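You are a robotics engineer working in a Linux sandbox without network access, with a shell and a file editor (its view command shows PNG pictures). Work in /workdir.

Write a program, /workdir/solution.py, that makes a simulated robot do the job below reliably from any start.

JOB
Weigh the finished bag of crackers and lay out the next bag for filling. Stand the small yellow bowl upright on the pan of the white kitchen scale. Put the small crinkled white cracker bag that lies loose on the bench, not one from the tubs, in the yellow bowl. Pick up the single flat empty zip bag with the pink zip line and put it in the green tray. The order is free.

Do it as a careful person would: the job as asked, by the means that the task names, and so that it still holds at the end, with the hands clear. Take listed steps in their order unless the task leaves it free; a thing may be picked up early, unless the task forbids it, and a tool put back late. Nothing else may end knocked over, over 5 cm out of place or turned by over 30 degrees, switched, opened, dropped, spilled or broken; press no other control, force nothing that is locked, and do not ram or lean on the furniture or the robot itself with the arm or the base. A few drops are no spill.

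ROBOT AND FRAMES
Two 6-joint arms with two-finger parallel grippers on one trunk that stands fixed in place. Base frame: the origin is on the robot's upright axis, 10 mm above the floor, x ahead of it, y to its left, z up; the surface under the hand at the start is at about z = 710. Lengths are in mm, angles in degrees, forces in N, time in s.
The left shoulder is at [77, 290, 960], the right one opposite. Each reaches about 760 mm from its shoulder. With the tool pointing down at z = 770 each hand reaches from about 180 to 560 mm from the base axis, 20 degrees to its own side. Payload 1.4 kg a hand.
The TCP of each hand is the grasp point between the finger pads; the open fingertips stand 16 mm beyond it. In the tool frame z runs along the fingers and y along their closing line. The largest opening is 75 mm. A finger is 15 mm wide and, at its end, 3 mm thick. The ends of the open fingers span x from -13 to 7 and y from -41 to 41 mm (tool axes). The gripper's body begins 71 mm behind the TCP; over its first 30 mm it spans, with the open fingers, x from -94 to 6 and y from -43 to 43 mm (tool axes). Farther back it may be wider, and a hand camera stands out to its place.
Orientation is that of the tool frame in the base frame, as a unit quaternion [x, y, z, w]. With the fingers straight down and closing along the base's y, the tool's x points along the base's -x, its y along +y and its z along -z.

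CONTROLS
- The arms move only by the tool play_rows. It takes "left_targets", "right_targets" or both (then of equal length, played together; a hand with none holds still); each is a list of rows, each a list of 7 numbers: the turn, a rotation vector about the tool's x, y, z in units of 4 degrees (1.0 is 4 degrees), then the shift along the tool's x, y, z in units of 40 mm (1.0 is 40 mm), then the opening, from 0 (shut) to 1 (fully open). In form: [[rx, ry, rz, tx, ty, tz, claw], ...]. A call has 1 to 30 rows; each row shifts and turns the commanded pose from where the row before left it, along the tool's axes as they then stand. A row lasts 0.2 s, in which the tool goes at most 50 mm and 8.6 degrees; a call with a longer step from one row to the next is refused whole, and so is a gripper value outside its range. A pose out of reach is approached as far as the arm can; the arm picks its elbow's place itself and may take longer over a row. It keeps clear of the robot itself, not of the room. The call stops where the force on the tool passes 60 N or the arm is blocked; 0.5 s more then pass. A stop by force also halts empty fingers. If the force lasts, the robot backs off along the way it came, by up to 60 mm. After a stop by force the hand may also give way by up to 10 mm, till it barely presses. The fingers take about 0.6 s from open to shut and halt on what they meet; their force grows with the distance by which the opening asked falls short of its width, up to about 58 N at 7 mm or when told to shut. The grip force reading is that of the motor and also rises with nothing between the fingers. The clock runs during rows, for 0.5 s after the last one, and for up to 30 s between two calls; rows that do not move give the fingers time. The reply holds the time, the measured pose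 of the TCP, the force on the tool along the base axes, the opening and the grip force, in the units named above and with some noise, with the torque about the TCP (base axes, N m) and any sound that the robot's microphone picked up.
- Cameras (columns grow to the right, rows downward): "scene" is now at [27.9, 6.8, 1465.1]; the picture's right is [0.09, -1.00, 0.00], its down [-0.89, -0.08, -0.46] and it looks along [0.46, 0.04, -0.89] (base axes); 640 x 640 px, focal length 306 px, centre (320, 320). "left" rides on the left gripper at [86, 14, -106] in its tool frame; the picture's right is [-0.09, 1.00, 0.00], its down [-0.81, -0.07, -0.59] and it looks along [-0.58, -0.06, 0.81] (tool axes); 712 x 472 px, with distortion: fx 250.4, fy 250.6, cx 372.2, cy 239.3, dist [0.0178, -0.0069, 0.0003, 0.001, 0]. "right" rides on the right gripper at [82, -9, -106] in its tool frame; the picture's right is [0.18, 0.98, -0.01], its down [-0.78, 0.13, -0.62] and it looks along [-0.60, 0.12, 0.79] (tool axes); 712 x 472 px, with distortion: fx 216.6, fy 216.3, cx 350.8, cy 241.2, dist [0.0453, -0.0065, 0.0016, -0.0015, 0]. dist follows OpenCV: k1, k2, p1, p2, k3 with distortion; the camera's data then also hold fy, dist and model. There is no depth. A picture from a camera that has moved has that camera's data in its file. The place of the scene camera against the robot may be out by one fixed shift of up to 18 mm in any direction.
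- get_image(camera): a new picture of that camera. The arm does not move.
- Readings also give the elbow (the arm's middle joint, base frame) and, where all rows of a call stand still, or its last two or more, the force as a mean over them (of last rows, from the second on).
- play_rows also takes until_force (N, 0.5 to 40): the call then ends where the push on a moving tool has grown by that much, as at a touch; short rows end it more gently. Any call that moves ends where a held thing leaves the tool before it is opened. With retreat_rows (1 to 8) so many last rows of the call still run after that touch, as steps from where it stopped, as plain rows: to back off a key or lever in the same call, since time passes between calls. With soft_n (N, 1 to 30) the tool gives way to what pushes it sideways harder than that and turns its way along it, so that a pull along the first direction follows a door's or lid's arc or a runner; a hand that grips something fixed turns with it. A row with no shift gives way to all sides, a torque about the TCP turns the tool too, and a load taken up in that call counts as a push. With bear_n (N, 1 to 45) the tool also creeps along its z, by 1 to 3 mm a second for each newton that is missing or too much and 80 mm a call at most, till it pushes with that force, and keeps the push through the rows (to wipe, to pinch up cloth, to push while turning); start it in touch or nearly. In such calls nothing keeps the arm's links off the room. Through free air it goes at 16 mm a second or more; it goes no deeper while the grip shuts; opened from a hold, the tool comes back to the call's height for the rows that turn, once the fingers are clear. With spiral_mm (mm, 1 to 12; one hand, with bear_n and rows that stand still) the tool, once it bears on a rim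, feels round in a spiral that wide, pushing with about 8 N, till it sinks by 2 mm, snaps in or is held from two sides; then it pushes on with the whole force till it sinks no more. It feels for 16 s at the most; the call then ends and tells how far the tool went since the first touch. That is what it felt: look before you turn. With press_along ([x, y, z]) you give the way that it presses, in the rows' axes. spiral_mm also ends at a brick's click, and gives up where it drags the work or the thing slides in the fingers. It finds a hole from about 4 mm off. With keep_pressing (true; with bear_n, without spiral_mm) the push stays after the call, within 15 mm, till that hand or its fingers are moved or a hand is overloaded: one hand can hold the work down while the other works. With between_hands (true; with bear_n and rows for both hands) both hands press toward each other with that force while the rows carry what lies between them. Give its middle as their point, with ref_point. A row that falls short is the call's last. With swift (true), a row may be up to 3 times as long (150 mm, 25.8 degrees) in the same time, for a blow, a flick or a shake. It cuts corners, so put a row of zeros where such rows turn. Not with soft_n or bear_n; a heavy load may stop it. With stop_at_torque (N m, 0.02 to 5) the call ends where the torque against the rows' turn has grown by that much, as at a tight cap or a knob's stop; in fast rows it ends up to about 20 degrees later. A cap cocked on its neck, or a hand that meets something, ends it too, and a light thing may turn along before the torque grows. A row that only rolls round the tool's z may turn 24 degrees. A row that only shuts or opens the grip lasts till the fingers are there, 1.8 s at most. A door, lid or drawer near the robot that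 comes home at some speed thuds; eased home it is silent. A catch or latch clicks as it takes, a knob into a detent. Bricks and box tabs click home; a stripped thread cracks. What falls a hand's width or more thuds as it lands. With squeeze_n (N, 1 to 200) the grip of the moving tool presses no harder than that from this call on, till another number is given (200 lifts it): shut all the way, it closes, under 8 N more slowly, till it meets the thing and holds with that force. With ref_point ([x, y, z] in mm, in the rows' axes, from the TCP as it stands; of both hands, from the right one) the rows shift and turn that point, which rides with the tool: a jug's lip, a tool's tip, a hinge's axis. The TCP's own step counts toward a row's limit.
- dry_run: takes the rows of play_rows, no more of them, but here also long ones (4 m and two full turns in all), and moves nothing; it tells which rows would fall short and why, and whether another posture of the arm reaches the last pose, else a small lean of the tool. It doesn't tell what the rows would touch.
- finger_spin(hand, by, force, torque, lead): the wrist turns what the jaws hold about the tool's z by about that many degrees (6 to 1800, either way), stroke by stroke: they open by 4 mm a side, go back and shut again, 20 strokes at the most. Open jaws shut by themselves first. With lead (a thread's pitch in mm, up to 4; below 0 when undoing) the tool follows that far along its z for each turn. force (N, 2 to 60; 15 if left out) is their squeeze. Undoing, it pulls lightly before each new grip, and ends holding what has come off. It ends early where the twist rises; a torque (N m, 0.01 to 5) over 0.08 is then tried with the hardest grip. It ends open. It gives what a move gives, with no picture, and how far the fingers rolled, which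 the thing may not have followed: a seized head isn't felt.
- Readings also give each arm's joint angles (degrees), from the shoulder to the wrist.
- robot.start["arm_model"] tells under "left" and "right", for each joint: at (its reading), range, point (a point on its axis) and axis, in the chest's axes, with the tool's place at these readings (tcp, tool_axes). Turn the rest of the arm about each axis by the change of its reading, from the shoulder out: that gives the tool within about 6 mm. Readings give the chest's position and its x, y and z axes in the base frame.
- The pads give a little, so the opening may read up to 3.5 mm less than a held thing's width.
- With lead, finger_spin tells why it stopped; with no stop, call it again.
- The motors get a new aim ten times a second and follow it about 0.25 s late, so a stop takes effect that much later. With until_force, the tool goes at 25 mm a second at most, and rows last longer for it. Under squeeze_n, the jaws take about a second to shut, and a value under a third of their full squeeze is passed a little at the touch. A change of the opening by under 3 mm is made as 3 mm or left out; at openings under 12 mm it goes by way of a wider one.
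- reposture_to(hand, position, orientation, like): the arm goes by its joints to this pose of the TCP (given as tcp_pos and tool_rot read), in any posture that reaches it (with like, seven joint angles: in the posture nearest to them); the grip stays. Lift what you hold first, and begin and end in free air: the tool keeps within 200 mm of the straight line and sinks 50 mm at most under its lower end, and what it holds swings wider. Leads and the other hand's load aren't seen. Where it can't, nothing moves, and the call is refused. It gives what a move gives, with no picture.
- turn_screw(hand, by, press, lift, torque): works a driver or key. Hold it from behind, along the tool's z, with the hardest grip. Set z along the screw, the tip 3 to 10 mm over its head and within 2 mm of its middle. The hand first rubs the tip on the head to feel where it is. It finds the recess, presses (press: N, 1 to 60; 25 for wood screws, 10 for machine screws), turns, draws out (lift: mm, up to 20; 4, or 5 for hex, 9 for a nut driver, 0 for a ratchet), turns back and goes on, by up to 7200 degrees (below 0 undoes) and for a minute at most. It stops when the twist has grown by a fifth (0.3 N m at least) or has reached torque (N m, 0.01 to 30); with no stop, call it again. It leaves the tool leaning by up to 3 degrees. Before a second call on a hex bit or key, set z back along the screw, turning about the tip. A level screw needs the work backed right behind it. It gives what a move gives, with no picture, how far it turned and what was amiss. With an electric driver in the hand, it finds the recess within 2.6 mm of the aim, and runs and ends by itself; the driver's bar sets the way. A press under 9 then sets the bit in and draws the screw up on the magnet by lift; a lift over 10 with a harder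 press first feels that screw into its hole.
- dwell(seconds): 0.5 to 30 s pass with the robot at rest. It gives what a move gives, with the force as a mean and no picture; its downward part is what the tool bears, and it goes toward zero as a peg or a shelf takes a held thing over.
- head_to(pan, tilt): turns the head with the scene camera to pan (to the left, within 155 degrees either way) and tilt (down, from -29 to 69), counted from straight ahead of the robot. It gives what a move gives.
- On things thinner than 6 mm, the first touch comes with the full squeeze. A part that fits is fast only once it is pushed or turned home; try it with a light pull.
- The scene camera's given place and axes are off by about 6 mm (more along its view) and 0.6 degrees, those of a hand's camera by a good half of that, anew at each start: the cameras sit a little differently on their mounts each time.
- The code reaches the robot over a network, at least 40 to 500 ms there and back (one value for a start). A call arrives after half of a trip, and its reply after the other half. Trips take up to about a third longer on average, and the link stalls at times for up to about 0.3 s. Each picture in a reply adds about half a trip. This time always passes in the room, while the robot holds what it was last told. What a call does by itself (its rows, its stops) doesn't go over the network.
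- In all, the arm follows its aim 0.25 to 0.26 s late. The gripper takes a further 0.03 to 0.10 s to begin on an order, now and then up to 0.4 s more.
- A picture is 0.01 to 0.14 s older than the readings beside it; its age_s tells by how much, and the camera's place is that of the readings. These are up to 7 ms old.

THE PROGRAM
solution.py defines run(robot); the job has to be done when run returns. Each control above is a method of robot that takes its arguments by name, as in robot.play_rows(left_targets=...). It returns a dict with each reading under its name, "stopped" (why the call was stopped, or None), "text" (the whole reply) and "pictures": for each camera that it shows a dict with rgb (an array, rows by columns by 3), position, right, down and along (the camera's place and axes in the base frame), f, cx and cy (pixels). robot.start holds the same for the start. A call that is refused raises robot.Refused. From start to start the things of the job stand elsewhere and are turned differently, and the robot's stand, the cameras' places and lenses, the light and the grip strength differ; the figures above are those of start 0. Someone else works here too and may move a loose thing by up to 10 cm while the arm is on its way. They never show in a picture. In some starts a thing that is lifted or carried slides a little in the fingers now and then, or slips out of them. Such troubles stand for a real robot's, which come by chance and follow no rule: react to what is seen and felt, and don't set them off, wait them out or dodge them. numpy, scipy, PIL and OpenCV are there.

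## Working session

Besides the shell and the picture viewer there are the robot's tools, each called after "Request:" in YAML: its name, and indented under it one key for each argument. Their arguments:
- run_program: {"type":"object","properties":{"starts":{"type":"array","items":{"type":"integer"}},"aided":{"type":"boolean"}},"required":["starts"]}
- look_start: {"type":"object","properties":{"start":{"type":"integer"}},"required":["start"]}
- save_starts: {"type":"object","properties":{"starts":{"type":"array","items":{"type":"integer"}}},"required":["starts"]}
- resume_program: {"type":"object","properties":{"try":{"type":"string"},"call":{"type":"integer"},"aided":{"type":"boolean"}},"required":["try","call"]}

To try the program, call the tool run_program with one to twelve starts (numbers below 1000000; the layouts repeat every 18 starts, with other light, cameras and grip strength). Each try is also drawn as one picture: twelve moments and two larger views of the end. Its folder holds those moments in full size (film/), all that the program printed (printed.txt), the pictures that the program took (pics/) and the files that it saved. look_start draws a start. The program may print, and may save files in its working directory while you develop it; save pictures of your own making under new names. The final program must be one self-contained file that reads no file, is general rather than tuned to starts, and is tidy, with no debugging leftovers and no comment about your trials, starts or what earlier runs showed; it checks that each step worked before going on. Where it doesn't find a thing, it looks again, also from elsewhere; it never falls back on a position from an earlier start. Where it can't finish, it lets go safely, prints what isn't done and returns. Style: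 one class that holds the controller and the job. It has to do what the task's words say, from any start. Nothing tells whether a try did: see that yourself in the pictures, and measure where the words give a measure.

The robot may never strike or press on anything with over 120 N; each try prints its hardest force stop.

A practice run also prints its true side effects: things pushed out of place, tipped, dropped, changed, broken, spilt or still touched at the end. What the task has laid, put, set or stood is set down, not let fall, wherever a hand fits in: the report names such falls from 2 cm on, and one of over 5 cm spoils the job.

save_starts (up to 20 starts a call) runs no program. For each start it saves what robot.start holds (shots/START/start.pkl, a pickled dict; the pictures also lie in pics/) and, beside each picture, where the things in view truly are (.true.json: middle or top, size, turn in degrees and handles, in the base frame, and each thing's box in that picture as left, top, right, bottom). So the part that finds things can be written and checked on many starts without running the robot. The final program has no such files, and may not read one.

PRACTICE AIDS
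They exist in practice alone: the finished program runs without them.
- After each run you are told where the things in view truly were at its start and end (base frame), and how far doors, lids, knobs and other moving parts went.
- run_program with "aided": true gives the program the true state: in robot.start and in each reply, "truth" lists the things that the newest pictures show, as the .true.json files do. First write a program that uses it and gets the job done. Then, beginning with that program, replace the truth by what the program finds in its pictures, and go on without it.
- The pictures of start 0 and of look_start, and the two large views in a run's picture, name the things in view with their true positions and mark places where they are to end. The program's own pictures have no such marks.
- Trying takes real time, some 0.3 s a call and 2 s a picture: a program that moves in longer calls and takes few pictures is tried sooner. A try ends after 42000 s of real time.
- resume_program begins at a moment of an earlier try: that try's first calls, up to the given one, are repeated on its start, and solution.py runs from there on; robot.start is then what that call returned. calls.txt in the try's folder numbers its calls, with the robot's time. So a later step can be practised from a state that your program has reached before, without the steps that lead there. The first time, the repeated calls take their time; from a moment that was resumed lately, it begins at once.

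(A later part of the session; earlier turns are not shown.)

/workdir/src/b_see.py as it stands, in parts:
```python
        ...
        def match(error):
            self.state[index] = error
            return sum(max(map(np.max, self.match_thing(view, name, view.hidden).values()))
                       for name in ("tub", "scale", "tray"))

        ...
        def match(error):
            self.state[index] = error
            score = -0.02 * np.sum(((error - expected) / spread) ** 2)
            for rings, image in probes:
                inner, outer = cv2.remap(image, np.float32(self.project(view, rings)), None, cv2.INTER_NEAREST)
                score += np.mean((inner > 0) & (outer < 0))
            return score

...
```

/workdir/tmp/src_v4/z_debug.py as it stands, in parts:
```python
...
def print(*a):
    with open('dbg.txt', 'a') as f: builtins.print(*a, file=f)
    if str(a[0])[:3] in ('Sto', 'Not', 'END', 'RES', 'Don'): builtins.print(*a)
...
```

```bash
cd /workdir && sed -n 205,300p src/b_see.py
```

```text
    def average(image, weights):
        """The weighted mean of an image round each of its cells."""
        kernel = (weights / max(np.abs(weights).sum(), 1e-6)).astype(np.float32)
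        return cv2.filter2D(image, -1, kernel, borderType=cv2.BORDER_CONSTANT)

    def favour(self, view, name, xy, yaw):
        """How likely a place is for a thing, by where it was last seen."""
        away = np.linalg.norm(xy - self.frame(name)[0][:2], axis=-1)
        if name not in self.known or self.holds(name):
            return np.full_like(away, 0.75 * view.wide)
        length, width = SHAPES[name][0][:2]
        twist = abs((yaw - self.state[self.slot[name][5]] + 90) % 180 - 90) * (length != width)
        near = view.wide | (away < (65 if name in BAGS else 170))
        return near * np.interp(np.hypot(away, twist), (0, 25, 55, 150, 200), (1, 0.95, 0.65, 0.6, 0.5))

    @staticmethod
    def best_place(scores, weights):
        """The best cell of a set of weighted score maps, one for each yaw."""
        yaw = max(scores, key=lambda key: (scores[key] * weights[key]).max())
        cell = np.unravel_index((scores[yaw] * weights[yaw]).argmax(), GRID.shape[:2])
        return SimpleNamespace(score=scores[yaw][cell], weight=weights[yaw][cell], xy=GRID[cell], yaw=yaw)

    def match_colour(self, ring, inner, outer):
        """Score maps for an outline filled with a colour and surrounded by another."""
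        deep, wide = (18, 32) if ring[0] == ring[1] else (40, 15)
        scores = {}
        for yaw, depth in self.stencils(ring):
            inside = (depth < 0) & (depth > -deep)
            fill = self.average(inner, inside).clip(0)
            if ring[0] > 100:  # a large thing is known by half of it
                fill /= self.average(np.abs(inner), inside).clip(0.5)
            scores[yaw] = fill * self.average(outer, (depth > 4) & (depth < wide)).clip(0)
        return scores

    def evidence(self, view, colour, unseen, height, excused=False, ground=1.0):
        """From above: what speaks for a thing's inside, and what for its surroundings."""
        inner = np.where(unseen, 0, np.where(colour, 1, np.where(excused, 0, -1)))
        outer = np.where(unseen, 0.6, np.where(colour, -1, ground))
        return self.from_above(view, inner, height), self.from_above(view, outer - 0.6, height) + 0.6

    def match_outline(self, view, name, colour, unseen):
        """Score maps for a rim that shows as an edge round a field of about one colour."""
        ring = SHAPES[name][0]
        shade = cv2.GaussianBlur(self.from_above(view, view.shade, ring[3]), (0, 0), 0.8)
        seen = cv2.erode(self.from_above(view, ~unseen, ring[3]), np.ones((7, 7)))
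        slope = np.gradient(shade, axis=0) + 1j * np.gradient(shade, axis=1)
        field = (slope ** 2).sum(2)
        field = (seen * field / (np.abs(field) + 0.05 ** 2)).astype(np.complex64)
        fill = self.from_above(view, np.where(colour | unseen, 0, -1), ring[3]) + 1
        scores = {}
        for yaw, depth in self.stencils(ring):
            normal = np.gradient(depth, CELL, axis=0) + 1j * np.gradient(depth, CELL, axis=1)
            rim = np.exp(-0.5 * ((depth + 1) / 3) ** 2) * normal ** 2
            rim /= np.abs(rim).sum()
            edge = sum(self.average(part(field).copy(), part(rim)) * np.abs(part(rim)).sum()
                       for part in (np.real, np.imag))
            scores[yaw] = edge / self.average(seen, np.abs(rim)).clip(0.5) * self.average(fill, depth < -40) ** 2
        return scores

    def match_thing(self, view, name, unseen):
        """Score maps for one of the large things."""
        if name in ("tub", "tray"):
            return self.match_outline(view, name, view.green == (name == "tray"), unseen)
        ring = SHAPES[name][0]
        colour = view.yellow if name == "bowl" else view.white
        height, shaded = ring[3] + self.state[self.slot[name][2]], ~view.green & self.holds("bowl")
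        return self.match_colour(ring, *self.evidence(view, colour, unseen, height, shaded))

    def pink_line(self, view, patch):
        """How clearly a thin straight line, darker and pinker than the rest, crosses a patch of the grid."""
        if patch.sum() < 30:
            return 0.0
        cross = cv2.getStructuringElement(cv2.MORPH_CROSS, (3, 3))
        dark = cv2.morphologyEx(self.from_above(view, view.shade[..., 1], 5), cv2.MORPH_BLACKHAT, cross)
        pink = self.from_above(view, view.pink, 5)[patch]
        mark = np.clip(pink - np.median(pink), 0, dark[patch])
        best = 0.0
        for yaw, shift in product(range(0, 180, 10), (0, 0.5)):
            across = GRID[patch] @ self.turn(z=yaw)[:2, 0]
            line = ((across - across.min()) / 5 + shift).astype(int)
            best = max(best, np.max(np.bincount(line, mark) / np.bincount(line).clip(20)))
        return best

    def rest_height(self, name, xy):
        """How high over the bench a thing would lie at that place."""
        goal = GOALS.get(name)
        if goal in self.known and self.outside(goal, xy) < -20:
            return self.state[self.slot[goal][2]] + FLOORS[goal]
        return 0.0

    def settle(self, view, name, spot, height):
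        """The place and lift of a thing that was found on the plane at that height."""
        place = self.eye(view)[0] - self.state[0] * UP

        def sighted(lift):
            along = (place[2] - lift - SHAPES[name][0][3]) / (place[2] - height)
```

```bash
cd /workdir && cat src/c_move.py
```

```text
    # ------------------------------------------------------------------ moving

    def tool(self, yaw, pitch=0.0, roll=0.0):
        """Fingers down, turned by yaw, leaning sideways by roll and pointing ahead by pitch."""
        return self.turn(z=yaw) @ self.turn(y=180) @ self.turn(x=roll) @ self.turn(y=-pitch)

    def rows(self, hand, poses, step):
        """The rows that take a hand from where it is through these poses of the map."""
        pos, rot = self.read_pose(hand)
        error = self.state[self.slot[hand]]
        rows = []
        for goal_pos, goal_rot in poses:
            shift = goal_pos - error[:3] - pos
            twist = self.degrees(rot.T @ self.turn(*error[3:]).T @ goal_rot)
            count = 1 + int(max(np.linalg.norm(shift), 5 * np.linalg.norm(twist)) / step)
            for _ in range(count):
                row = [*twist / count / 4, *shift @ rot / count / 40, self.gap[hand] / FULL_GAP]
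                rows.append([float(value) for value in row])
                rot = rot @ self.turn(*twist / count)
            pos = pos + shift
        return rows

    def play(self, hand, rows, **options):
        for first in range(0, len(rows), 30):
            self.reading = self.robot.play_rows(**{f"{hand}_targets": rows[first:first + 30]}, **options)
            if self.reading["stopped"]:
                raise RuntimeError(f"the {hand} hand stopped: {self.reading['stopped']}")

    def move(self, hand, pos, rot, step=30.0, within=8.0, rounds=5):
        """Go straight to a pose, and make up for the soft joints' lag till it is that near."""
        for _ in range(rounds):
            self.play(hand, self.rows(hand, [(pos, rot)], step))
            here, axes = self.pose(hand)
            if max(np.linalg.norm(pos - here), 2 * np.linalg.norm(self.degrees(rot @ axes.T))) < within:
                return
            if self.reading[f"{hand}_wrist_force"][2] > MOST_PUSH:
                break
        if np.linalg.norm(pos - here) > within + 12:
            raise RuntimeError(f"the {hand} hand does not get to its pose")

    def rise(self, hand, height, step=15.0):
        """Go straight up, if need be, to that height over the bench."""
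        pos, rot = self.pose(hand)
        if pos[2] < self.state[0] + height - 8:
            self.move(hand, np.r_[pos[:2], self.state[0] + height], rot, step)

    def finger_rows(self, hand, gap, stages):
        """The rows that take the fingers to an opening while the tool stands still."""
        gaps = [*np.linspace(self.gap[hand], gap, stages + 1)[1:], gap]
        self.gap[hand] = gap
        return [[0, 0, 0, 0, 0, 0, float(each) / FULL_GAP] for each in gaps]

    def fingers(self, hand, gap, stages=1, squeeze=200):
        self.play(hand, self.finger_rows(hand, gap, stages), squeeze_n=squeeze)

    def press(self, hand, force, pos, rot, gap):
        """Bear straight down with that force; keeping it up, go to a pose and then to an opening."""
        options = {"bear_n": force, "press_along": (-rot[2]).tolist(), "squeeze_n": 200}
        self.play(hand, self.finger_rows(hand, self.gap[hand], 13), **options)
        rows = self.rows(hand, [(np.r_[pos[:2], self.pose(hand)[0][2]], rot)], 8)
        rows += self.finger_rows(hand, self.gap[hand], 5) + self.finger_rows(hand, gap, 4)
        self.play(hand, rows, **options)

    def between(self, start, end, count):
        """Evenly spaced poses on the straight way from one pose to another."""
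        twist = self.degrees(end[1] @ start[1].T)
        return [(start[0] + part * (end[0] - start[0]), self.turn(*part * twist) @ start[1])
                for part in np.arange(1, count + 1) / count]

    def route(self, hand, pos, rot, then=()):
        """The poses by which a hand gets to a pose, round the tub and the trunk, or None."""
        start, end = self.pose(hand), (pos, rot)
        middle, half = self.between(start, end, 2)[0]
        for ahead, higher in ((0, 0), (-40, 0), (50, 0), (-80, 0), (100, 20), (-120, 20), (0, 70)):
            via = (middle + [ahead, 0, higher], half)
            way = [start] + self.between(start, via, 8) + self.between(via, end, 8)
            rooms = self.room(hand, *map(np.array, zip(*way)), self.gap[hand])
            poses = [via, end] if ahead or higher else [end]
            if all(rooms[name].min() >= min(ROOM[name][0] + 15, rooms[name][0] - 3, rooms[name][-1] - 3)
                   for name in {"tub", "trunk"} & set(rooms)) and self.reaches(hand, [*poses, *then]):
                return poses
        return None

    def travel(self, hand, pos, rot, within=8.0):
        poses = self.route(hand, pos, rot)
        if not poses:
            raise RuntimeError(f"the {hand} hand has no clear way")
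        for pose in poses:
            self.move(hand, *pose, within=within)

    def park(self, hand):
        """Take a hand up and out to its side, clear of the work and of the head's view."""
        rest = np.array([270.0, 460.0 * SIDES[hand], 1000.0])
        if np.linalg.norm(self.pose(hand)[0] - rest) > 60:
            self.rise(hand, 105)
            self.travel(hand, rest, self.tool(0), within=40)
            self.state[self.slot[hand]] *= 0.7  # only part of a reading error outlasts so long a move
            self.last_view.pop(hand, None)

    # ---------------------------------------------------------------- planning

    def wrist(self, hand, pos, rot):
        """For tool poses: the wrist motor's place and way, the arm's stretch and the hand's twist."""
        centre = pos + rot @ [-44, 0, -166]
        out = (centre - [60, 300 * SIDES[hand], 0]) * [1, 1, 0]
        out /= np.linalg.norm(out, axis=1)[:, None]
        side = np.cross(UP, out)
        motor = np.cross(rot[:, :, 2], side)
        motor /= np.linalg.norm(motor, axis=1)[:, None]
        shoulder = [60, 300 * SIDES[hand], 960] + 20 * out
        stretch = np.linalg.norm(centre + 74 * np.cross(motor, side) - shoulder, axis=1)
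        twist = np.degrees(np.arccos(np.sum(-motor * rot[:, :, 0], axis=1).clip(-1, 1)))
        return centre, motor, stretch, twist

    def room(self, hand, pos, rot, gap):
        """For tool poses: the least distance from hand, wrist and camera to each thing."""
        part = np.linspace(0, 1, 12)[:, None, None]
        points = [(solid[:4] + part * (solid[4:] - solid[:4])).reshape(-1, 3) for solid in self.gripper(gap)]
        balls = np.array([(-44, 0, z, 36) for z in range(-120, -261, -20)] + [(85, 0, -108, 34)])
        local = np.concatenate(points + [balls[:, :3]])
        centre, motor = self.wrist(hand, pos, rot)[:2]
        world = np.concatenate([pos[:, None] + local @ rot.transpose(0, 2, 1), (centre + 72 * motor)[:, None]], 1)
        radius = np.r_[np.zeros(len(local) - len(balls)), balls[:, 3], 36]
        plate = (np.abs(world - PLATE[0]) - PLATE[1]).clip(0)
        rooms = {"trunk": (np.linalg.norm(plate, axis=2) - radius).min(1)}
        rooms["bench"] = (world[..., 2] - radius)[:, radius > 0].min(1) - self.state[0]
        for name in self.known & set(ROOM):
            foot, axes = self.frame(name)
            at = (world - foot) @ axes
            low, high = sorted(SHAPES[name], key=lambda ring: ring[3])
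            level = ((at[..., 2] - low[3]) / (high[3] - low[3])).clip(0, 1)
            beside = (1 - level) * self.beyond(low, at) + level * self.beyond(high, at)
            if name in ("bowl", "tray"):
                within = np.where(radius > 0, np.abs(beside), -beside) - 5
                beside = np.where(self.outside(name, pos)[:, None] < -20, within, beside)
            over = at[..., 2] - high[3]
            apart = np.hypot(beside.clip(0), over.clip(0)) + np.maximum(beside, over).clip(max=0)
            rooms[name] = (apart - radius).min(1)
        return rooms

    def strain(self, hand, name, pos, rot, gap):
        """For tool poses at a thing: a cost for tight room and reach, infinite past their limits."""
        worst = np.zeros(len(pos))
        for shift in (0, -HOVER * rot[:, :, 2], 75 * UP):
            stretch, twist = self.wrist(hand, pos + shift, rot)[2:]
            cost = (np.maximum(stretch - 465, 230 - stretch).clip(0) / 25) ** 2 + (twist / 75) ** 4
            cost[(stretch > 508) | (twist > 108)] = np.inf
            fit = np.isfinite(cost + worst)
            for other, room in self.room(hand, (pos + shift)[fit], rot[fit], gap).items():
                if other != name and (name, other) != ("bowl", "cracker bag"):
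                    least, liked = ROOM[other]
                    cost[fit] += np.where(room < least, np.inf, 8 * ((liked - room).clip(0) / (liked - least)) ** 2)
            worst = np.maximum(worst, cost)
        return worst

    def grips(self, name, slide):
        """The ways to hold a thing: a cost, and the tool's place and axes in the thing's frame."""
        if slide:
            top = max(ring[3] for ring in SHAPES[name])
            for along, across, yaw, pitch, roll in product(
                    (0, -17, 17, -33, 33), (0, -18, 18), range(0, 360, 24), (10, 26), (0, -22, 22)):
                rot = self.tool(yaw, pitch, roll)
                cost = (along / 30) ** 2 + (across / 15) ** 2 + (pitch / 30) ** 2 + abs(roll) / 30
                yield cost, [along, across, top] - rot @ [5, 0, FINGERTIP], rot
        elif name == "cracker bag":
            for flip, skew, pitch, along in product(
                    (0, 180), (0, -8, 8, -14, 14), (0, 12, 24, 34), (0, -12, 12)):
                rot = self.tool(flip + skew, pitch)
                cost = (skew / 6) ** 2 + abs(along) / 6 + ((pitch - 10) / 16) ** 2
                yield cost, [along, 0, 2 - rot[2] @ [7, 0, FINGERTIP]], rot
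        elif name == "bowl":
            for bearing, side, pitch in product(range(0, 360, 15), (1, -1), (0, 12, 24)):
                out = self.turn(z=bearing)[:, 0]
                cost = (pitch / 16) ** 2
                if "cracker bag" in self.known:
                    cost += max(8 - self.outside("cracker bag", self.placed("bowl", 42 * out)), 0) / 4
                yield cost, 60.5 * out + 36 * UP, self.tool(bearing - 90 * side, pitch, 30 * side)
        elif not self.caught(name):
            for along, across, yaw, pitch in product(
                    (0, -11, 11, -22, 22), (0, -11, 11), range(0, 360, 15), (3, 12, 20, 28)):
                rot = self.tool(yaw, pitch)
                cost = (along / 16) ** 2 + (across / 10) ** 2 + abs(yaw % 180 - 90) / 18 + ((pitch - 11) / 10) ** 2
                tips = [along, across] + np.outer((-0.5, 0.5), rot[:2, 1]) * self.take_gap[name]
                if self.beyond(SHAPES[name][0], tips).max() < -4:
                    yield cost, [along, across, 1] - rot @ [5, 0, FINGERTIP], rot

    def caught(self, name):
        """Whether a bag lies partly under the tray."""
        edge = self.placed(name, self.contour(SHAPES[name][0]))
        return self.outside("tray", edge).min() < -26 and self.outside("tray", edge).max() > 0

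    def off_bench(self, place):
        """How far a place lies off the ground between the things, where there is sure to be bench."""
        hull = cv2.convexHull(np.float32(list(self.first_place.values())))
        return max(-cv2.pointPolygonTest(hull, place[:2].tolist(), True), 0)

    def way_out(self, name):
        """The shift that brings a thing best into the open and into easy reach."""
        foot = self.frame(name)[0]

        def ease(way):
            room = min(self.outside(other, foot + way) for other in self.known - {name})
            far = np.linalg.norm((foot + way)[:2] - BOTH_REACH)
            return min(room, 90) - far / 4 - 3 * self.off_bench(foot + way)

        return max((SLIDE * self.turn(z=bearing)[:, 0] for bearing in range(0, 360, 15)), key=ease)

    def pan(self):
        return self.placed("scale", np.array([-PAN_OFFSET, 0, FLOORS["scale"]]))

    def endings(self, name):
        """The ways that a thing may come to lie at its goal: costs, feet, axes and the hand's lean."""
        if name == "bowl":
            feet = [(0, self.pan())]
        elif name == "cracker bag":
            feet = [(0, self.placed("bowl", FLOORS["bowl"] * UP))]
        else:
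            spots = np.array(list(product((0, -50, 50, -95, 95), (0, -48, 48), [FLOORS["tray"] + 7])))
            feet = [(np.sum((spot[:2] / [70, 40]) ** 2) + self.off_bench(foot) / 15, foot)
                    for spot, foot in zip(spots, self.placed("tray", spots))]
        leans = [0] if name == "bowl" else [0, -12, 12] if name == "cracker bag" else [0, -10, 10, -20]
        ways = [(cost + abs(lean) / 8, foot + abs(lean) / 4 * UP, self.turn(z=yaw), self.turn(y=lean))
                for (cost, foot), lean, yaw in product(feet, leans, range(0, 360, 15))]
        return tuple(map(np.array, zip(*ways)))

    def puts(self, grip, rot, endings):
        """The tool poses that set a gripped thing down, with their costs, coming from rot."""
        cost, feet, axes, leans = endings
        pos, rots = feet + axes @ grip.offset, axes @ grip.axes @ leans
        swing = np.linalg.norm(self.degrees(rots @ rot.T), axis=1)
        pos, rots, cost = (array[swing < 150] for array in (pos, rots, cost + (swing / 70) ** 2))
        return cost + self.strain(grip.hand, grip.name, pos, rots, DROP_GAP[grip.name]), pos, rots

    def reaches(self, hand, poses):
        """Whether the robot itself says that the hand can go through these poses."""
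        try:
            reply = self.robot.dry_run(**{f"{hand}_targets": self.rows(hand, poses, 120)})
        except self.robot.Refused:
            return False
        return "fall short" not in reply["text"]

    def plans(self, name, hand, slide, bound):
        """The grips by which a hand can take a thing and bring it away, at less than that cost."""
        ways = [way for way in self.grips(name, slide) if way[0] < bound]
        if not ways:
            return
        cost, offsets, turns = map(np.array, zip(*ways))
        foot, axes = self.frame(name)
        pos, rots, endings = foot + offsets @ axes.T, axes @ turns, self.endings(name)
        gap = 0.0 if slide else self.take_gap[name]
        swing = np.linalg.norm(self.degrees(rots @ self.pose(hand)[1].T), axis=1)
        cost += self.strain(hand, name, pos, rots, gap) + swing.clip(max=30) / 30
        if slide:
            cost += self.strain(hand, name, pos + self.way_out(name), rots, gap)
        for old in self.tried:
            if (old.name, old.hand, old.slide) == (name, hand, slide):
                cost += np.linalg.norm(self.degrees(turns @ old.axes.T), axis=1) < 20
        for k in np.argsort(cost)[:25 if name == "zip bag" else None]:
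            if not cost[k] < bound:
                break
            grip = SimpleNamespace(hand=hand, name=name, offset=offsets[k], axes=turns[k], gap=gap,
                                   slide=slide, awkward=cost[k] > 6)
            grip.cost = cost[k] + (0 if slide else self.puts(grip, rots[k], endings)[0].min())
            if grip.cost < bound:
                bound = min(bound, grip.cost + 1.5)
                yield grip

    def best_grip(self, name, hands, slide):
        """The cheapest grip to which one of these hands has a way, or None."""
        found = []
        for hand in hands:
            found += self.plans(name, hand, slide, min((grip.cost + 1.5 for grip in found), default=np.inf))
        for grip in sorted(found, key=lambda grip: grip.cost)[:25]:
            pos, rot = self.grip_pose(grip)
            if self.route(grip.hand, pos - HOVER * rot[:, 2], rot, then=[(pos, rot)]):
                return grip
        return None

    def plan(self, name, hands):
        """How to take hold of a thing. A bag that lies awkwardly is slid into the open first.

        The cracker bag waits with that till the bowl has had its turn, as the trouble may lie there.
        """
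        grip = self.best_grip(name, hands, slide=False)
        awkward = {"zip bag": not grip or grip.awkward and name not in self.slid,
                   "cracker bag": not grip and "bowl" in self.handled}
        if awkward.get(name):
            grip = self.best_grip(name, hands, slide=True) or grip
        if not grip:
            raise RuntimeError(f"no hand has a clear way to take the {name} to the {GOALS[name]}")
        return grip

    def grip_pose(self, grip):
        foot, axes = self.frame(grip.name)
        return foot + axes @ grip.offset, axes @ grip.axes

    def cramped(self, grip):
        """Whether a grip has no room any more, where the thing lies now."""
        pos, rot = self.grip_pose(grip)
        return np.isinf(self.strain(grip.hand, grip.name, pos[None], rot[None], grip.gap)[0])

    def held_frame(self):
        pos, rot = self.pose(self.load.hand)
        axes = rot @ self.load.axes.T
        return pos - axes @ self.load.offset, axes
```

```bash
cd /workdir && cat src/d_job.py; cat dev/off.py; cat mk.sh; cat dev/sm.sh; python3 dev/vs.py 2 700 052_start7008:22,21 || python3 dev/vs.py 2 700 052:22,21
```

```text
    # --------------------------------------------------------------- the steps

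    def approach(self, name):
        """Bring an open hand to just over a thing, following it if it has been moved."""
        grip = self.plan(name, SIDES)
        self.tried.append(grip)
        hand, heights = grip.hand, [HOVER, CLOSE]
        for _ in range(8):
            self.gap[hand] = grip.gap
            pos, rot = self.grip_pose(grip)
            self.travel(hand, pos - heights[0] * rot[:, 2], rot, within=heights[0] / 8)
            if name not in self.look(hand).seen:
                raise RuntimeError(f"the {name} is not where it was")
            new_pos, new_rot = self.grip_pose(grip)
            if self.cramped(grip):
                self.rise(hand, HOVER + FINGERTIP)
                grip, heights = self.plan(name, [hand]), [HOVER, CLOSE]
            elif np.linalg.norm(new_pos - pos) > 14 or np.linalg.norm(self.degrees(new_rot @ rot.T)) > 8:
                self.rise(hand, HOVER + FINGERTIP)
                heights = [HOVER, CLOSE]
            elif heights.pop(0) == CLOSE:
                return grip
        raise RuntimeError(f"the {name} does not keep still")

    def slide(self, grip):
        """Draw a bag into the open under the fingertips."""
        pos, rot = self.grip_pose(grip)
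        way = self.way_out(grip.name)
        self.move(grip.hand, pos + 5 * UP, rot, step=8, within=2)
        self.press(grip.hand, 6 if grip.name in self.slid else 3, pos + way, rot, grip.gap)
        self.slid.add(grip.name)
        self.state[self.slot[grip.name][:2]] += way[:2]

    def pinch(self, grip):
        """Pinch up a fold of the zip bag; after a miss, a wider one nearer its middle.

        If only one fingertip bears on the film, it pushes the bag away under the other one;
        that one is then tilted down for the next try.
        """
        name, hand = grip.name, grip.hand
        self.take_gap[name] = grip.gap = WIDE_PINCH
        for force in (7, 8, 10, 10):
            pos, rot = self.grip_pose(grip)
            self.move(hand, pos + 5 * UP, rot, step=8, within=1.5, rounds=4)
            self.press(hand, force, pos, rot, 0)
            if self.reading[f"{hand}_finger_gap"] > LEAST_HOLD:
                return
            if name in self.look(hand).seen:
                pushed = (self.grip_pose(grip)[0] - self.pose(hand)[0]) @ rot[:, 1]
                grip.axes = grip.axes @ self.turn(x=np.clip(pushed / 6, -2, 2))
            grip.offset = grip.offset * [0.5, 0.5, 1]
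            self.rise(hand, CLOSE + FINGERTIP, step=8)
            self.fingers(hand, grip.gap)
            if name not in self.look(hand).seen or self.cramped(grip):
                break
        raise RuntimeError(f"the {name} could not be pinched")

    def take(self, grip):
        """Grip a thing and lift it a little."""
        name, hand = grip.name, grip.hand
        self.handled.add(name)
        if name == "zip bag":
            self.pinch(grip)
        else:
            self.move(hand, *self.grip_pose(grip), step=8, within=2, rounds=4)
        self.load, grip.home = grip, self.frame(name)[0]
        if name == "cracker bag":
            self.fingers(hand, CRACKER_GAP, stages=3)
            self.cov[self.slot[name][6:], self.slot[name][6:]] += 10 ** 2
            self.rough[name] = 3.0
        elif name == "bowl":
            self.fingers(hand, 0, squeeze=25)
        self.rise(hand, grip.offset[2] + 28, step=8)

    def in_fingers(self, view):
        """Whether the load is held well. The cracker bag is too soft to feel, so it is seen."""
        if self.load.name != "cracker bag":
            return self.reading[f"{self.load.hand}_finger_gap"] > LEAST_HOLD
        pos, rot = self.pose(self.load.hand)
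        patch = np.array(list(product(range(-25, 1, 5), range(-15, 16, 5), [8])))
        pixels = self.project(view, pos + patch @ rot.T).T[::-1]
        return map_coordinates(view.white.view(np.uint8), pixels, order=0).mean() > 0.4

    def check_load(self):
        """See that the load is still held; returns what else the hand's camera shows."""
        view = self.look(self.load.hand)
        if not self.in_fingers(view):
            raise RuntimeError(f"the {self.load.name} is not held")
        if self.holds("bowl"):
            self.follow_bowl(view)
        return view.seen

    def best_put(self):
        """The pose that sets the load down, and the first pose on the way there."""
        grip = self.load
        cost, pos, rots = self.puts(grip, self.pose(grip.hand)[1], self.endings(grip.name))
        for k in np.argsort(cost)[:min(12, np.isfinite(cost).sum())]:
            poses = self.route(grip.hand, pos[k] + CARRY[grip.name] * UP, rots[k], then=[(pos[k], rots[k])])
            if poses:
                return pos[k], rots[k], poses[0]
        raise RuntimeError(f"there is no clear way to the {GOALS[grip.name]}")

    def carry_height(self):
        """How high over the bench the hand must be for its load to clear the goal's edge."""
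        name, hang = self.load.name, self.load.offset[2]
        if name == "bowl":  # it may have sagged in the fingers
            foot = self.placed(name, self.contour(SHAPES[name][1]))
            hang = self.pose(self.load.hand)[0][2] - foot[:, 2].min()
        return self.state[self.slot[GOALS[name]][2]] + FLOORS[GOALS[name]] + CARRY[name] + hang

    def carry(self):
        """Take the load low over the bench to its goal, checking both on the way."""
        name, hand = self.load.name, self.load.hand
        stood_aside = False
        for _ in range(12):
            seen = self.look("scene").seen + self.check_load()
            self.rise(hand, self.carry_height(), step=10)
            pos, rot, toward = self.best_put()
            here = self.pose(hand)
            left = max(np.linalg.norm(pos[:2] - here[0][:2]), 2 * np.linalg.norm(self.degrees(rot @ here[1].T)))
            if left > 14:
                stop, turned = self.between(here, toward, 1 + int(left / 130))[0]
                self.move(hand, np.r_[stop[:2], max(stop[2], toward[0][2])], turned, step=20, within=6)
            elif GOALS[name] in seen or stood_aside:
                return pos, rot
            else:
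                self.travel(hand, here[0] + [-30, 110 * SIDES[hand], 0], here[1])
                stood_aside = True
                if GOALS[name] not in self.look("scene", wide=True).seen:
                    break
        raise RuntimeError(f"the {GOALS[name]} is not where it was")

    def put(self, pos, rot):
        """Lower the load till it rests, and let it go."""
        name, hand = self.load.name, self.load.hand
        self.move(hand, pos + CARRY[name] / 2 * UP, rot, step=10, within=5, rounds=3)
        self.move(hand, pos, rot, step=6, within=4, rounds=2)
        self.release()

    def release(self):
        """Open the fingers and draw them out; from a flat bag they go straight up, not to drag it."""
        name, hand = self.load.name, self.load.hand
        self.carry_along()
        foot = self.frame(name)[0]
        self.assume(name, [*foot[:2], self.rest_height(name, foot), 0, 0], [15, 15, 1, 1, 1])
        self.load = None
        self.fingers(hand, DROP_GAP[name], stages=4)
        pos, rot = self.pose(hand)
        self.move(hand, pos + 45 * (UP if name == "zip bag" else -rot[:, 2]), rot, step=8, within=12)

    def carry_back(self):
        """Take the load to the first free place on the way it came."""
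        foot = self.held_frame()[0]
        pos, rot = self.pose(self.load.hand)
        for place in np.linspace(foot, self.load.home, 12):
            if all(self.outside(other, place) > 65 for other in self.known - {self.load.name}):
                break
        self.move(self.load.hand, pos + (place - foot) * [1, 1, 0], rot, step=15)

    def let_go(self):
        """Set down what a hand may still hold, and open it."""
        grip = self.load
        held = self.in_fingers(self.look(grip.hand))
        if held or grip.name == "cracker bag":
            self.attempt(self.carry_back)
            foot = self.held_frame()[0]
            pos, rot = self.pose(grip.hand)
            # A bag that has slipped may hang at the fingertips or lie under them.
            drop = foot[2] - self.state[0] - self.rest_height(grip.name, foot) - (2 if held else 22)
            self.attempt(self.move, grip.hand, pos - drop * UP, rot, step=8, within=5, rounds=2)
        self.release()

    # ----------------------------------------------------------------- the job

    def attempt(self, action, *args, **options):
        """Do a step as far as it goes."""
        try:
            action(*args, **options)
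        except (RuntimeError, self.robot.Refused) as trouble:
            print(f"Stopped a step: {trouble}")

    def prepare(self):
        """Face the bench, park the hands and find how their cameras sit."""
        self.reading = self.robot.head_to(pan=0, tilt=64)
        for hand in SIDES:
            first = self.picture(hand)
            self.attempt(self.park, hand)
            self.calibrate(hand, [first, self.picture(hand)])

    def survey(self):
        """Look over the bench, also with the hands if the head misses a thing; returns what was seen."""
        seen = set(self.look("scene", wide=True).seen)
        for hand, x, y, yaw in LOOKOUTS:
            if len(seen) < len(SHAPES):
                self.gap[hand] = FULL_GAP
                self.attempt(self.travel, hand, np.array([x, y, self.state[0] + 250]), self.tool(yaw), within=30)
                seen.update(self.look(hand, wide=True).seen)
                self.attempt(self.park, hand)
        return seen

    def deliver(self, name):
        """Bring a thing to its goal, or first to where it can be gripped."""
        grip = self.approach(name)
        if grip.slide:
            self.slide(grip)
        else:
            self.take(grip)
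            self.put(*self.carry())

    def in_place(self, name):
        foot = self.frame(name)[0]
        if name == "bowl":
            return np.linalg.norm(foot[:2] - self.pan()[:2]) < 22
        return self.outside(GOALS[name], foot) < -40

    def work(self):
        self.prepare()
        tries = dict.fromkeys(GOALS, 0)
        while True:
            seen = self.survey()
            sighted = [name for name in GOALS if {name, GOALS[name]} <= seen]
            ready = [name for name in sighted if not self.in_place(name) and tries[name] < MOST_TRIES]
            if not ready:
                break
            # Two tries each, in turn. The zip bag has more room once the others are gone.
            name = min(ready, key=lambda other: tries[other] // 2 + (other == "zip bag"))
            tries[name] += 1
            self.attempt(self.deliver, name)
            if self.load:
                self.attempt(self.let_go)
            for hand in SIDES:
                self.attempt(self.park, hand)
        for name, goal in GOALS.items():
            if name not in sighted or not self.in_place(name):
                print(f"Not done: the {name} is not seen at the {goal}.")


def run(robot):
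    Job(robot).work()
import sys; sys.path[:0]=['/workdir','/workdir/dev']
import pickle,glob,time,numpy as np,cv2
from mont import mont
exec(''.join(open(f'/workdir/src/{n}.py').read() for n in('a_head','b_see','c_move','d_job')))
np.set_printoptions(precision=1,suppress=True,linewidth=200)
def truth(T):
    o={}
    for k,n in(('bowl','small yellow bowl'),('scale','kitchen scale'),('cracker bag','fresh cracker bag')): o[k]=np.array([*T[n]['centre'][:2],T[n].get('yaw',0)+90])
    C=np.array(T['empty zip bag']['own_corners']); e=C[2]+C[3]-C[0]-C[1]; o['zip bag']=np.array([*C.mean(0)[:2],np.degrees(np.arctan2(e[1],e[0]))])
    t=T['green tray']; o['tray']=np.array([*t.get('top',t.get('centre'))[:2],t.get('yaw',0)])
    return o,T['small yellow bowl']['foot_top_z'][0]
class Fake:
    def __init__(s,L,run=None):
        s.start=dict(L[0]['read']); s.start['pictures']={}
        if run:
            for c in('scene','left','right'):
                f=sorted(glob.glob(f'/workdir/runs/*{run}/pics/*_{c}.png'))
                s.start['pictures'][c]={'rgb':cv2.imread(f[0])[:,:,::-1]}
    def get_image(s,camera): return {'pictures':{camera:s.e['pic']}}
def draw(j,v,rgb):
    im=rgb[:,:,::-1].copy(); im[v.hidden]=im[v.hidden]//2+np.uint8([60,0,0])
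    for n in j.known:
        for r in SHAPES[n][:1+(n=='tub')]:
            for u in j.project(v,j.placed(n,j.contour(r)))[::2]: cv2.circle(im,tuple(u.round().astype(int).tolist()),1,((0,0,255) if n!='zip bag' else (255,0,0)) if n in v.seen else (0,255,255),-1)
    return im
def replay(f,cb):
    L=pickle.load(open(f,'rb'))['log']; r=Fake(L); j=Job(r)
    for i,e in enumerate(L):
        r.e=e; j.reading=e['read']; v=j.look(e['cam']); cb(j,v,e,i,L)
import copy
def truth_fit(j,v,T,z):
    k=copy.copy(j); k.state=j.state.copy(); c=k.slot[v.camera]
    names=[n for n in T if n!='tray']; ref=[n for n in v.seen if n in names]
    if ref: k.state[c[:2]]+=np.mean([T[n][:2]-k.state[k.slot[n][:2]] for n in ref],0)
    k.state[c[2]]+=z-k.state[0]; k.state[0]=z
    for n in T: k.state[k.slot[n]]=[*T[n][:2],0,0,0,T[n][2],0,0]
    for span in(10,7,5,3,3,3):
        cover={n:k.silhouette(v,n,1) for n in list(T)+['tub']}; H=np.diag([.003]*3+[.03]*3); g=-H@k.state[c]
        for n in names:
            fo=k.edges(v,n,np.any([v.hidden]+[cover[o] for o in cover if o!=n and n!='bowl'],0),span)
            if len(fo[0])<5: continue
            m=k.misfit(v,n,*fo); J=np.zeros((len(m),6))
            for a,i in enumerate(c):
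                k.state[i]+=.01; J[:,a]=(k.misfit(v,n,*fo)-m)/.01; k.state[i]-=.01
            w=1/(1+(m/span*4)**2); H+=J.T*w@J; g-=J.T*w@m
        k.state[c]+=np.linalg.solve(H,g)
    return k
_L={}
def load(run):
    if run not in _L: _L[run]=pickle.load(open(glob.glob(f'/workdir/runs/*{run}/log.pkl')[-1],'rb'))
    return _L[run]
def job(run,i):
    L=load(run); e=L[i]; r=Fake(L,run); r.e=e; j=Job(r); j.__dict__.update(copy.deepcopy(e['pre'])); j.reading=e['read']; j.slid=j.slid if isinstance(j.slid,set) else set(); return j,e
def redo(run,i):
    j,e=job(run,i); v=j.look(e['cam'],e.get('wide',False))
    print(run,i,e['cam'],j.state[j.slot[e['cam']]],[(n[:2],*j.state[j.slot[n][[0,1,5]]].round().astype(int).tolist()) for n in v.seen],{n[:2]:round(float(s.score),2) for n,s in getattr(v,'spots',{}).items()},[(*b.xy.astype(int).tolist(),b.yaw,round(float(b.score),2),round(float(b.pink),3)) for b in v.bags])
    return j,v,e
def masks(v):
    m=np.zeros((*v.white.shape,3),np.uint8); m[v.green]=(0,90,0); m[v.yellow]=(0,220,220); m[v.white]=255; return m
#!/bin/sh
# sh mk.sh        -> debug build ; sh mk.sh final -> clean build ; sh mk.sh FILE -> debug + experiment
cd /workdir
if [ "$1" = final ]; then cat src/a_head.py src/b_see.py src/c_move.py src/d_job.py | grep -v '#DEV' > solution.py
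else cat src/a_head.py src/b_see.py src/c_move.py src/d_job.py src/z_debug.py $1 > solution.py; fi
python3 -m py_compile solution.py
# summary of a batch
for d in /workdir/runs/$1_*; do echo "== $d"; grep -E "^(PLAN|Stop|Not|END|Trace|[A-Za-z]*Error)|${2:-XXXX}" $d/dbg.txt | cut -c1-${3:-150}; echo "dry fails $(grep -c dry: $d/dbg.txt)"; done
```

View /workdir/tmp/a.png

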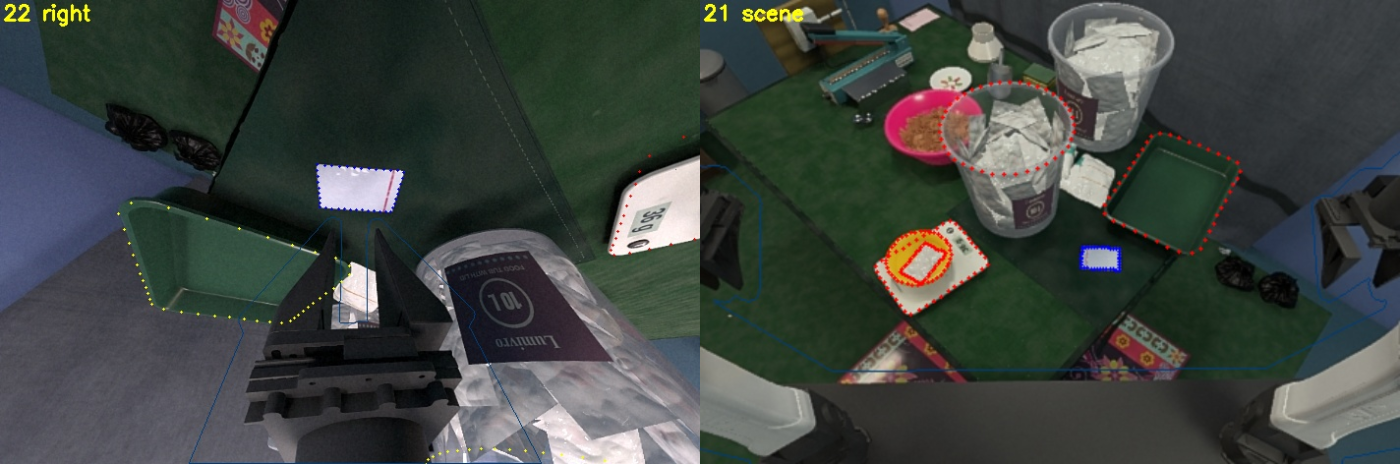

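```bash
cd /workdir && cat > tmp/sj.py <<'E'
import re,glob,numpy as np
# jumps of the scale / bowl / tray in all debug logs
for f in sorted(glob.glob('runs/*/dbg.txt')):
    n=int(f.split('/')[1][:3])
    if n<25: continue
    last={}
    for l in open(f):
        m=re.match(r'(\d+) LOOK (\d+) (\w+)',l)
        if not m: continue
        for k,x,y,a in re.findall(r'(sc|tr)\((-?\d+),(-?\d+),(-?\d+)',l):
            p=np.array([x,y,a],float)
            if k in last:
                d=p-last[k]
                if np.hypot(*d[:2])>18 or abs(d[2])>8: print(f.split('/')[1],m[2],m[3],k,last[k],p)
            last[k]=p
E
python3 tmp/sj.py; cat src/z_debug.py
```

```text
026_start37 27 scene tr [ 581. -336.  -49.] [ 591. -344.  -65.]
026_start37 31 scene tr [ 591. -344.  -65.] [ 581. -339.  -50.]
028_start47 35 scene tr [ 654. -285.  -42.] [ 727. -213.  -60.]
028_start47 38 scene tr [ 727. -213.  -60.] [ 654. -278.  -42.]
029_start115 24 scene tr [ 633. -379.  -51.] [ 649. -402.  -81.]
029_start115 30 scene tr [ 649. -402.  -81.] [ 634. -380.  -51.]
033_start122 3 scene tr [ 620. -396.  -33.] [ 607. -410.  -46.]
033_start122 7 scene tr [ 607. -410.  -46.] [ 617. -399.  -33.]
033_start122 8 right sc [492. 206. -49.] [472. 191. -45.]
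033_start122 9 scene sc [472. 191. -45.] [491. 206. -48.]
033_start2019 22 scene tr [ 610. -301.  -51.] [ 628. -322.  -50.]
033_start2019 24 scene tr [ 628. -322.  -50.] [ 610. -299.  -50.]
033_start2020 4 scene tr [ 711. -234.  -35.] [ 702. -216.  -34.]
034_start2019 16 scene tr [ 610. -298.  -51.] [ 628. -322.  -50.]
034_start2019 18 scene tr [ 628. -322.  -50.] [ 610. -299.  -51.]
034_start2019 37 scene tr [ 611. -297.  -50.] [ 602. -300.  -68.]
034_start2019 41 scene tr [ 602. -300.  -68.] [ 610. -298.  -51.]
034_start2023 1 right sc [ 802. -161.   52.] [ 820. -163.   75.]
034_start2023 5 scene sc [ 820. -163.   75.] [ 800. -156.   52.]
034_start2023 8 right sc [ 800. -156.   52.] [ 764. -231.  133.]
034_start2023 9 scene sc [ 764. -231.  133.] [ 802. -155.   50.]
034_start2023 13 right sc [ 801. -155.   50.] [ 820. -146.   26.]
034_start2023 14 scene sc [ 820. -146.   26.] [ 807. -151.   45.]
034_start2023 21 right sc [ 804. -151.   46.] [ 810. -154.   37.]
034_start2023 32 scene tr [ 635. -378.  -51.] [ 643. -406.  -75.]
034_start2023 36 scene tr [ 643. -406.  -75.] [ 634. -379.  -52.]
034_start2023 39 right sc [ 808. -150.   43.] [ 805. -143.  228.]
034_start2023 40 scene sc [ 805. -143.  228.] [ 803. -148.  407.]
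034_start2024 24 scene tr [ 639. -315.  -50.] [ 642. -362.  -70.]
034_start2024 28 scene tr [ 642. -362.  -70.] [ 639. -315.  -50.]
034_start2030 29 right sc [488. 210. -48.] [518. 302. -28.]
034_start2030 30 right sc [518. 302. -28.] [533. 314. -29.]
034_start2030 31 right sc [533. 314. -29.] [542. 321.  11.]
034_start2030 32 scene sc [542. 321.  11.] [487. 209. -48.]
034_start2030 38 right sc [486. 208. -48.] [481. 275. -56.]
034_start2030 40 scene sc [478. 269. -56.] [486. 207. -48.]
034_start2030 45 right sc [485. 207. -48.] [501. 232. -49.]
034_start2030 47 scene sc [505. 237. -51.] [484. 207. -48.]
034_start2037 4 scene tr [ 628. -284.  -50.] [ 612. -300.  -50.]
034_start2037 12 scene sc [527. 251. -43.] [514. 233. -43.]
034_start2037 32 scene tr [ 615. -298.  -50.] [ 583. -238.  -56.]
034_start2037 34 right sc [510. 237. -43.] [496. 192. -10.]
034_start2037 35 scene sc [496. 192. -10.] [510. 237. -42.]
034_start2037 35 scene tr [ 583. -238.  -56.] [ 579. -240.  -65.]
051_start2023 10 right sc [ 822. -159.   10.] [ 840. -173.   25.]
051_start2023 11 scene sc [ 840. -173.   25.] [ 802. -152.   47.]
051_start2023 13 scene sc [ 805. -150.   42.] [559. 172. 298.]
051_start2023 25 scene tr [ 636. -374.  -51.] [ 650. -418.  -68.]
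051_start2023 31 scene tr [ 650. -418.  -68.] [ 637. -374.  -51.]
052_start7003 13 left sc [495. 216. -52.] [476. 239. -52.]
052_start7003 14 scene sc [476. 239. -52.] [495. 217. -52.]
052_start7003 24 scene tr [ 580. -338.  -49.] [ 605. -395.  -63.]
052_start7003 28 scene tr [ 605. -395.  -63.] [ 580. -339.  -49.]
052_start7006 1 right sc [556. 282. -58.] [555. 300. -57.]
052_start7006 4 scene tr [ 695. -240.  -36.] [ 695. -219.  -35.]
052_start7008 22 right sc [469. 272. -51.] [ 472.  251. -142.]
052_start7008 24 scene sc [ 472.  251. -142.] [ 470.  273. -231.]
052_start7010 24 scene tr [ 637. -318.  -50.] [ 644. -366.  -70.]
052_start7010 28 scene tr [ 644. -366.  -70.] [ 638. -318.  -50.]


import pickle, time
np.set_printoptions(precision=1, suppress=True, linewidth=200)
TN = {'bowl': 'small yellow bowl', 'scale': 'kitchen scale', 'cracker bag': 'fresh cracker bag', 'zip bag': 'empty zip bag', 'tray': 'green tray'}
import builtins
def print(*a):
    with open('dbg.txt', 'a') as f: builtins.print(*a, file=f)
    if str(a[0])[:3] in ('Sto', 'Not', 'END', 'RES', 'Don'): builtins.print(*a)
class Spy:
    def __init__(s, robot):
        s.r = robot; s.start = robot.start; s.Refused = robot.Refused; s.truth = {}; s.tr(robot.start); s.calls = 0
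    def tr(s, r):
        for o in r.get('truth', []): s.truth[o['name']] = o
    def __getattr__(s, n):
        def f(**k):
            r = getattr(s.r, n)(**k); s.tr(r); s.last = r; s.calls += 1
            if n == 'dry_run' and 'short' in r['text']: print('   dry:', r['text'][27:110])
            return r
        return f
class Dbg(Job):
    n = 0
    def __init__(s, r): super().__init__(r); s.log = []
    def ypr(s, R):
        e = Rotation.from_matrix(R @ s.turn(y=180)).as_euler('ZXY', degrees=True); return np.array([e[0], -e[2], -e[1]]).round(0)
    def look(s, camera, wide=False):
        import copy
        pre = {k: copy.deepcopy(v) for k, v in s.__dict__.items() if k not in ('robot', 'log', 'reading')}
        v = super().look(camera, wide); pic = s.robot.last['pictures'][camera]
        s.log.append(dict(cam=camera, wide=wide, pic=pic, pre=pre, read={k: x for k, x in s.reading.items() if k not in ('pictures', 'truth', 'text')}, truth=dict(s.robot.truth)))
        im = pic['rgb'][:, :, ::-1].copy()
        cv2.drawContours(im, cv2.findContours(v.hidden.astype(np.uint8), cv2.RETR_LIST, cv2.CHAIN_APPROX_SIMPLE)[0], -1, (120, 60, 0), 1)
        for n in s.known:
            for u in s.project(v, s.placed(n, s.contour(SHAPES[n][0])))[::2]:
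                cv2.circle(im, tuple(u.round().astype(int).tolist()), 1, ((0, 0, 255) if n != 'zip bag' else (255, 0, 0)) if n in v.seen else (0, 255, 255), -1)
        if camera == 'scene': im = cv2.resize(im[110:428, 80:560], (712, 472))
        cv2.putText(im, f'{s.n} {camera}', (3, 20), 0, .7, (0, 255, 255), 2); cv2.imwrite(f'v{s.n:03d}.jpg', im)
        t = f"{s.reading['time']:.0f} LOOK {s.n} {camera} z{s.state[0]:.0f} e{s.state[s.slot[camera]]}"
        for n in v.seen:
            x = s.state[s.slot[n]]; t += f" {n[:2]}({x[0]:.0f},{x[1]:.0f},{x[5]:.0f}" + (f" h{x[2]:.0f} t{x[3]:.0f},{x[4]:.0f}" if abs(x[2:5]).max() > 2 else '') + ')'
        print(t); s.n += 1
        return v
    def move(s, hand, pos, rot, *a, **k):
        c = s.robot.calls
        try: super().move(hand, pos, rot, *a, **k)
        finally:
            p, R = s.pose(hand); print(f"  mv {hand[0]} {(pos - s.state[0] * UP).round(0)} {s.ypr(rot)} x{s.robot.calls - c} err {p - pos} {s.degrees(R @ rot.T)} F{np.round(s.reading[hand + '_wrist_force'])} g{s.reading[hand + '_finger_gap']}")
    def press(s, hand, *a, **k):
        p = s.pose(hand)[0]; super().press(hand, *a, **k); print('  press', a[0], a[3], s.ypr(a[2]), s.pose(hand)[0] - p, 'z', (s.pose(hand)[0][2] - s.state[0]).round(1), s.ypr(s.pose(hand)[1]), s.reading[hand + '_wrist_force'], 'g', s.reading[hand + '_finger_gap'])
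    def follow_bowl(s, v):
        super().follow_bowl(v); print('  bowl', s.state[s.slot['bowl'][:5]], 'off', s.load.offset)

    def fingers(s, hand, gap, *a, **k):
        super().fingers(hand, gap, *a, **k); print('  fingers', gap, s.reading[hand + '_finger_gap'], s.reading[hand + '_grasp_force'])
    def plan(s, name, hands, *a, **k):
        t = time.time(); g = super().plan(name, hands, *a, **k); p, R = s.grip_pose(g)
        print(f'PLAN {name} {"SLIDE " * g.slide}{g.hand} cost {g.cost:.1f} off {g.offset} ypr {s.ypr(R)} loc {s.ypr(g.axes)}', {n[:2]: int(r[0]) for n, r in s.room(g.hand, p[None], R[None], g.gap).items() if r[0] < 60}, f'{time.time() - t:.1f}s'); return g
    def calibrate(s, hand, v):
        super().calibrate(hand, v); print('MOUNT', hand, s.mount[hand])
def run(robot):
    j = Dbg(Spy(robot))
    try: j.work()
    finally:
        print('END time', j.reading['time'], 'calls', j.robot.calls); pickle.dump(j.log, open('log.pkl', 'wb'))
```

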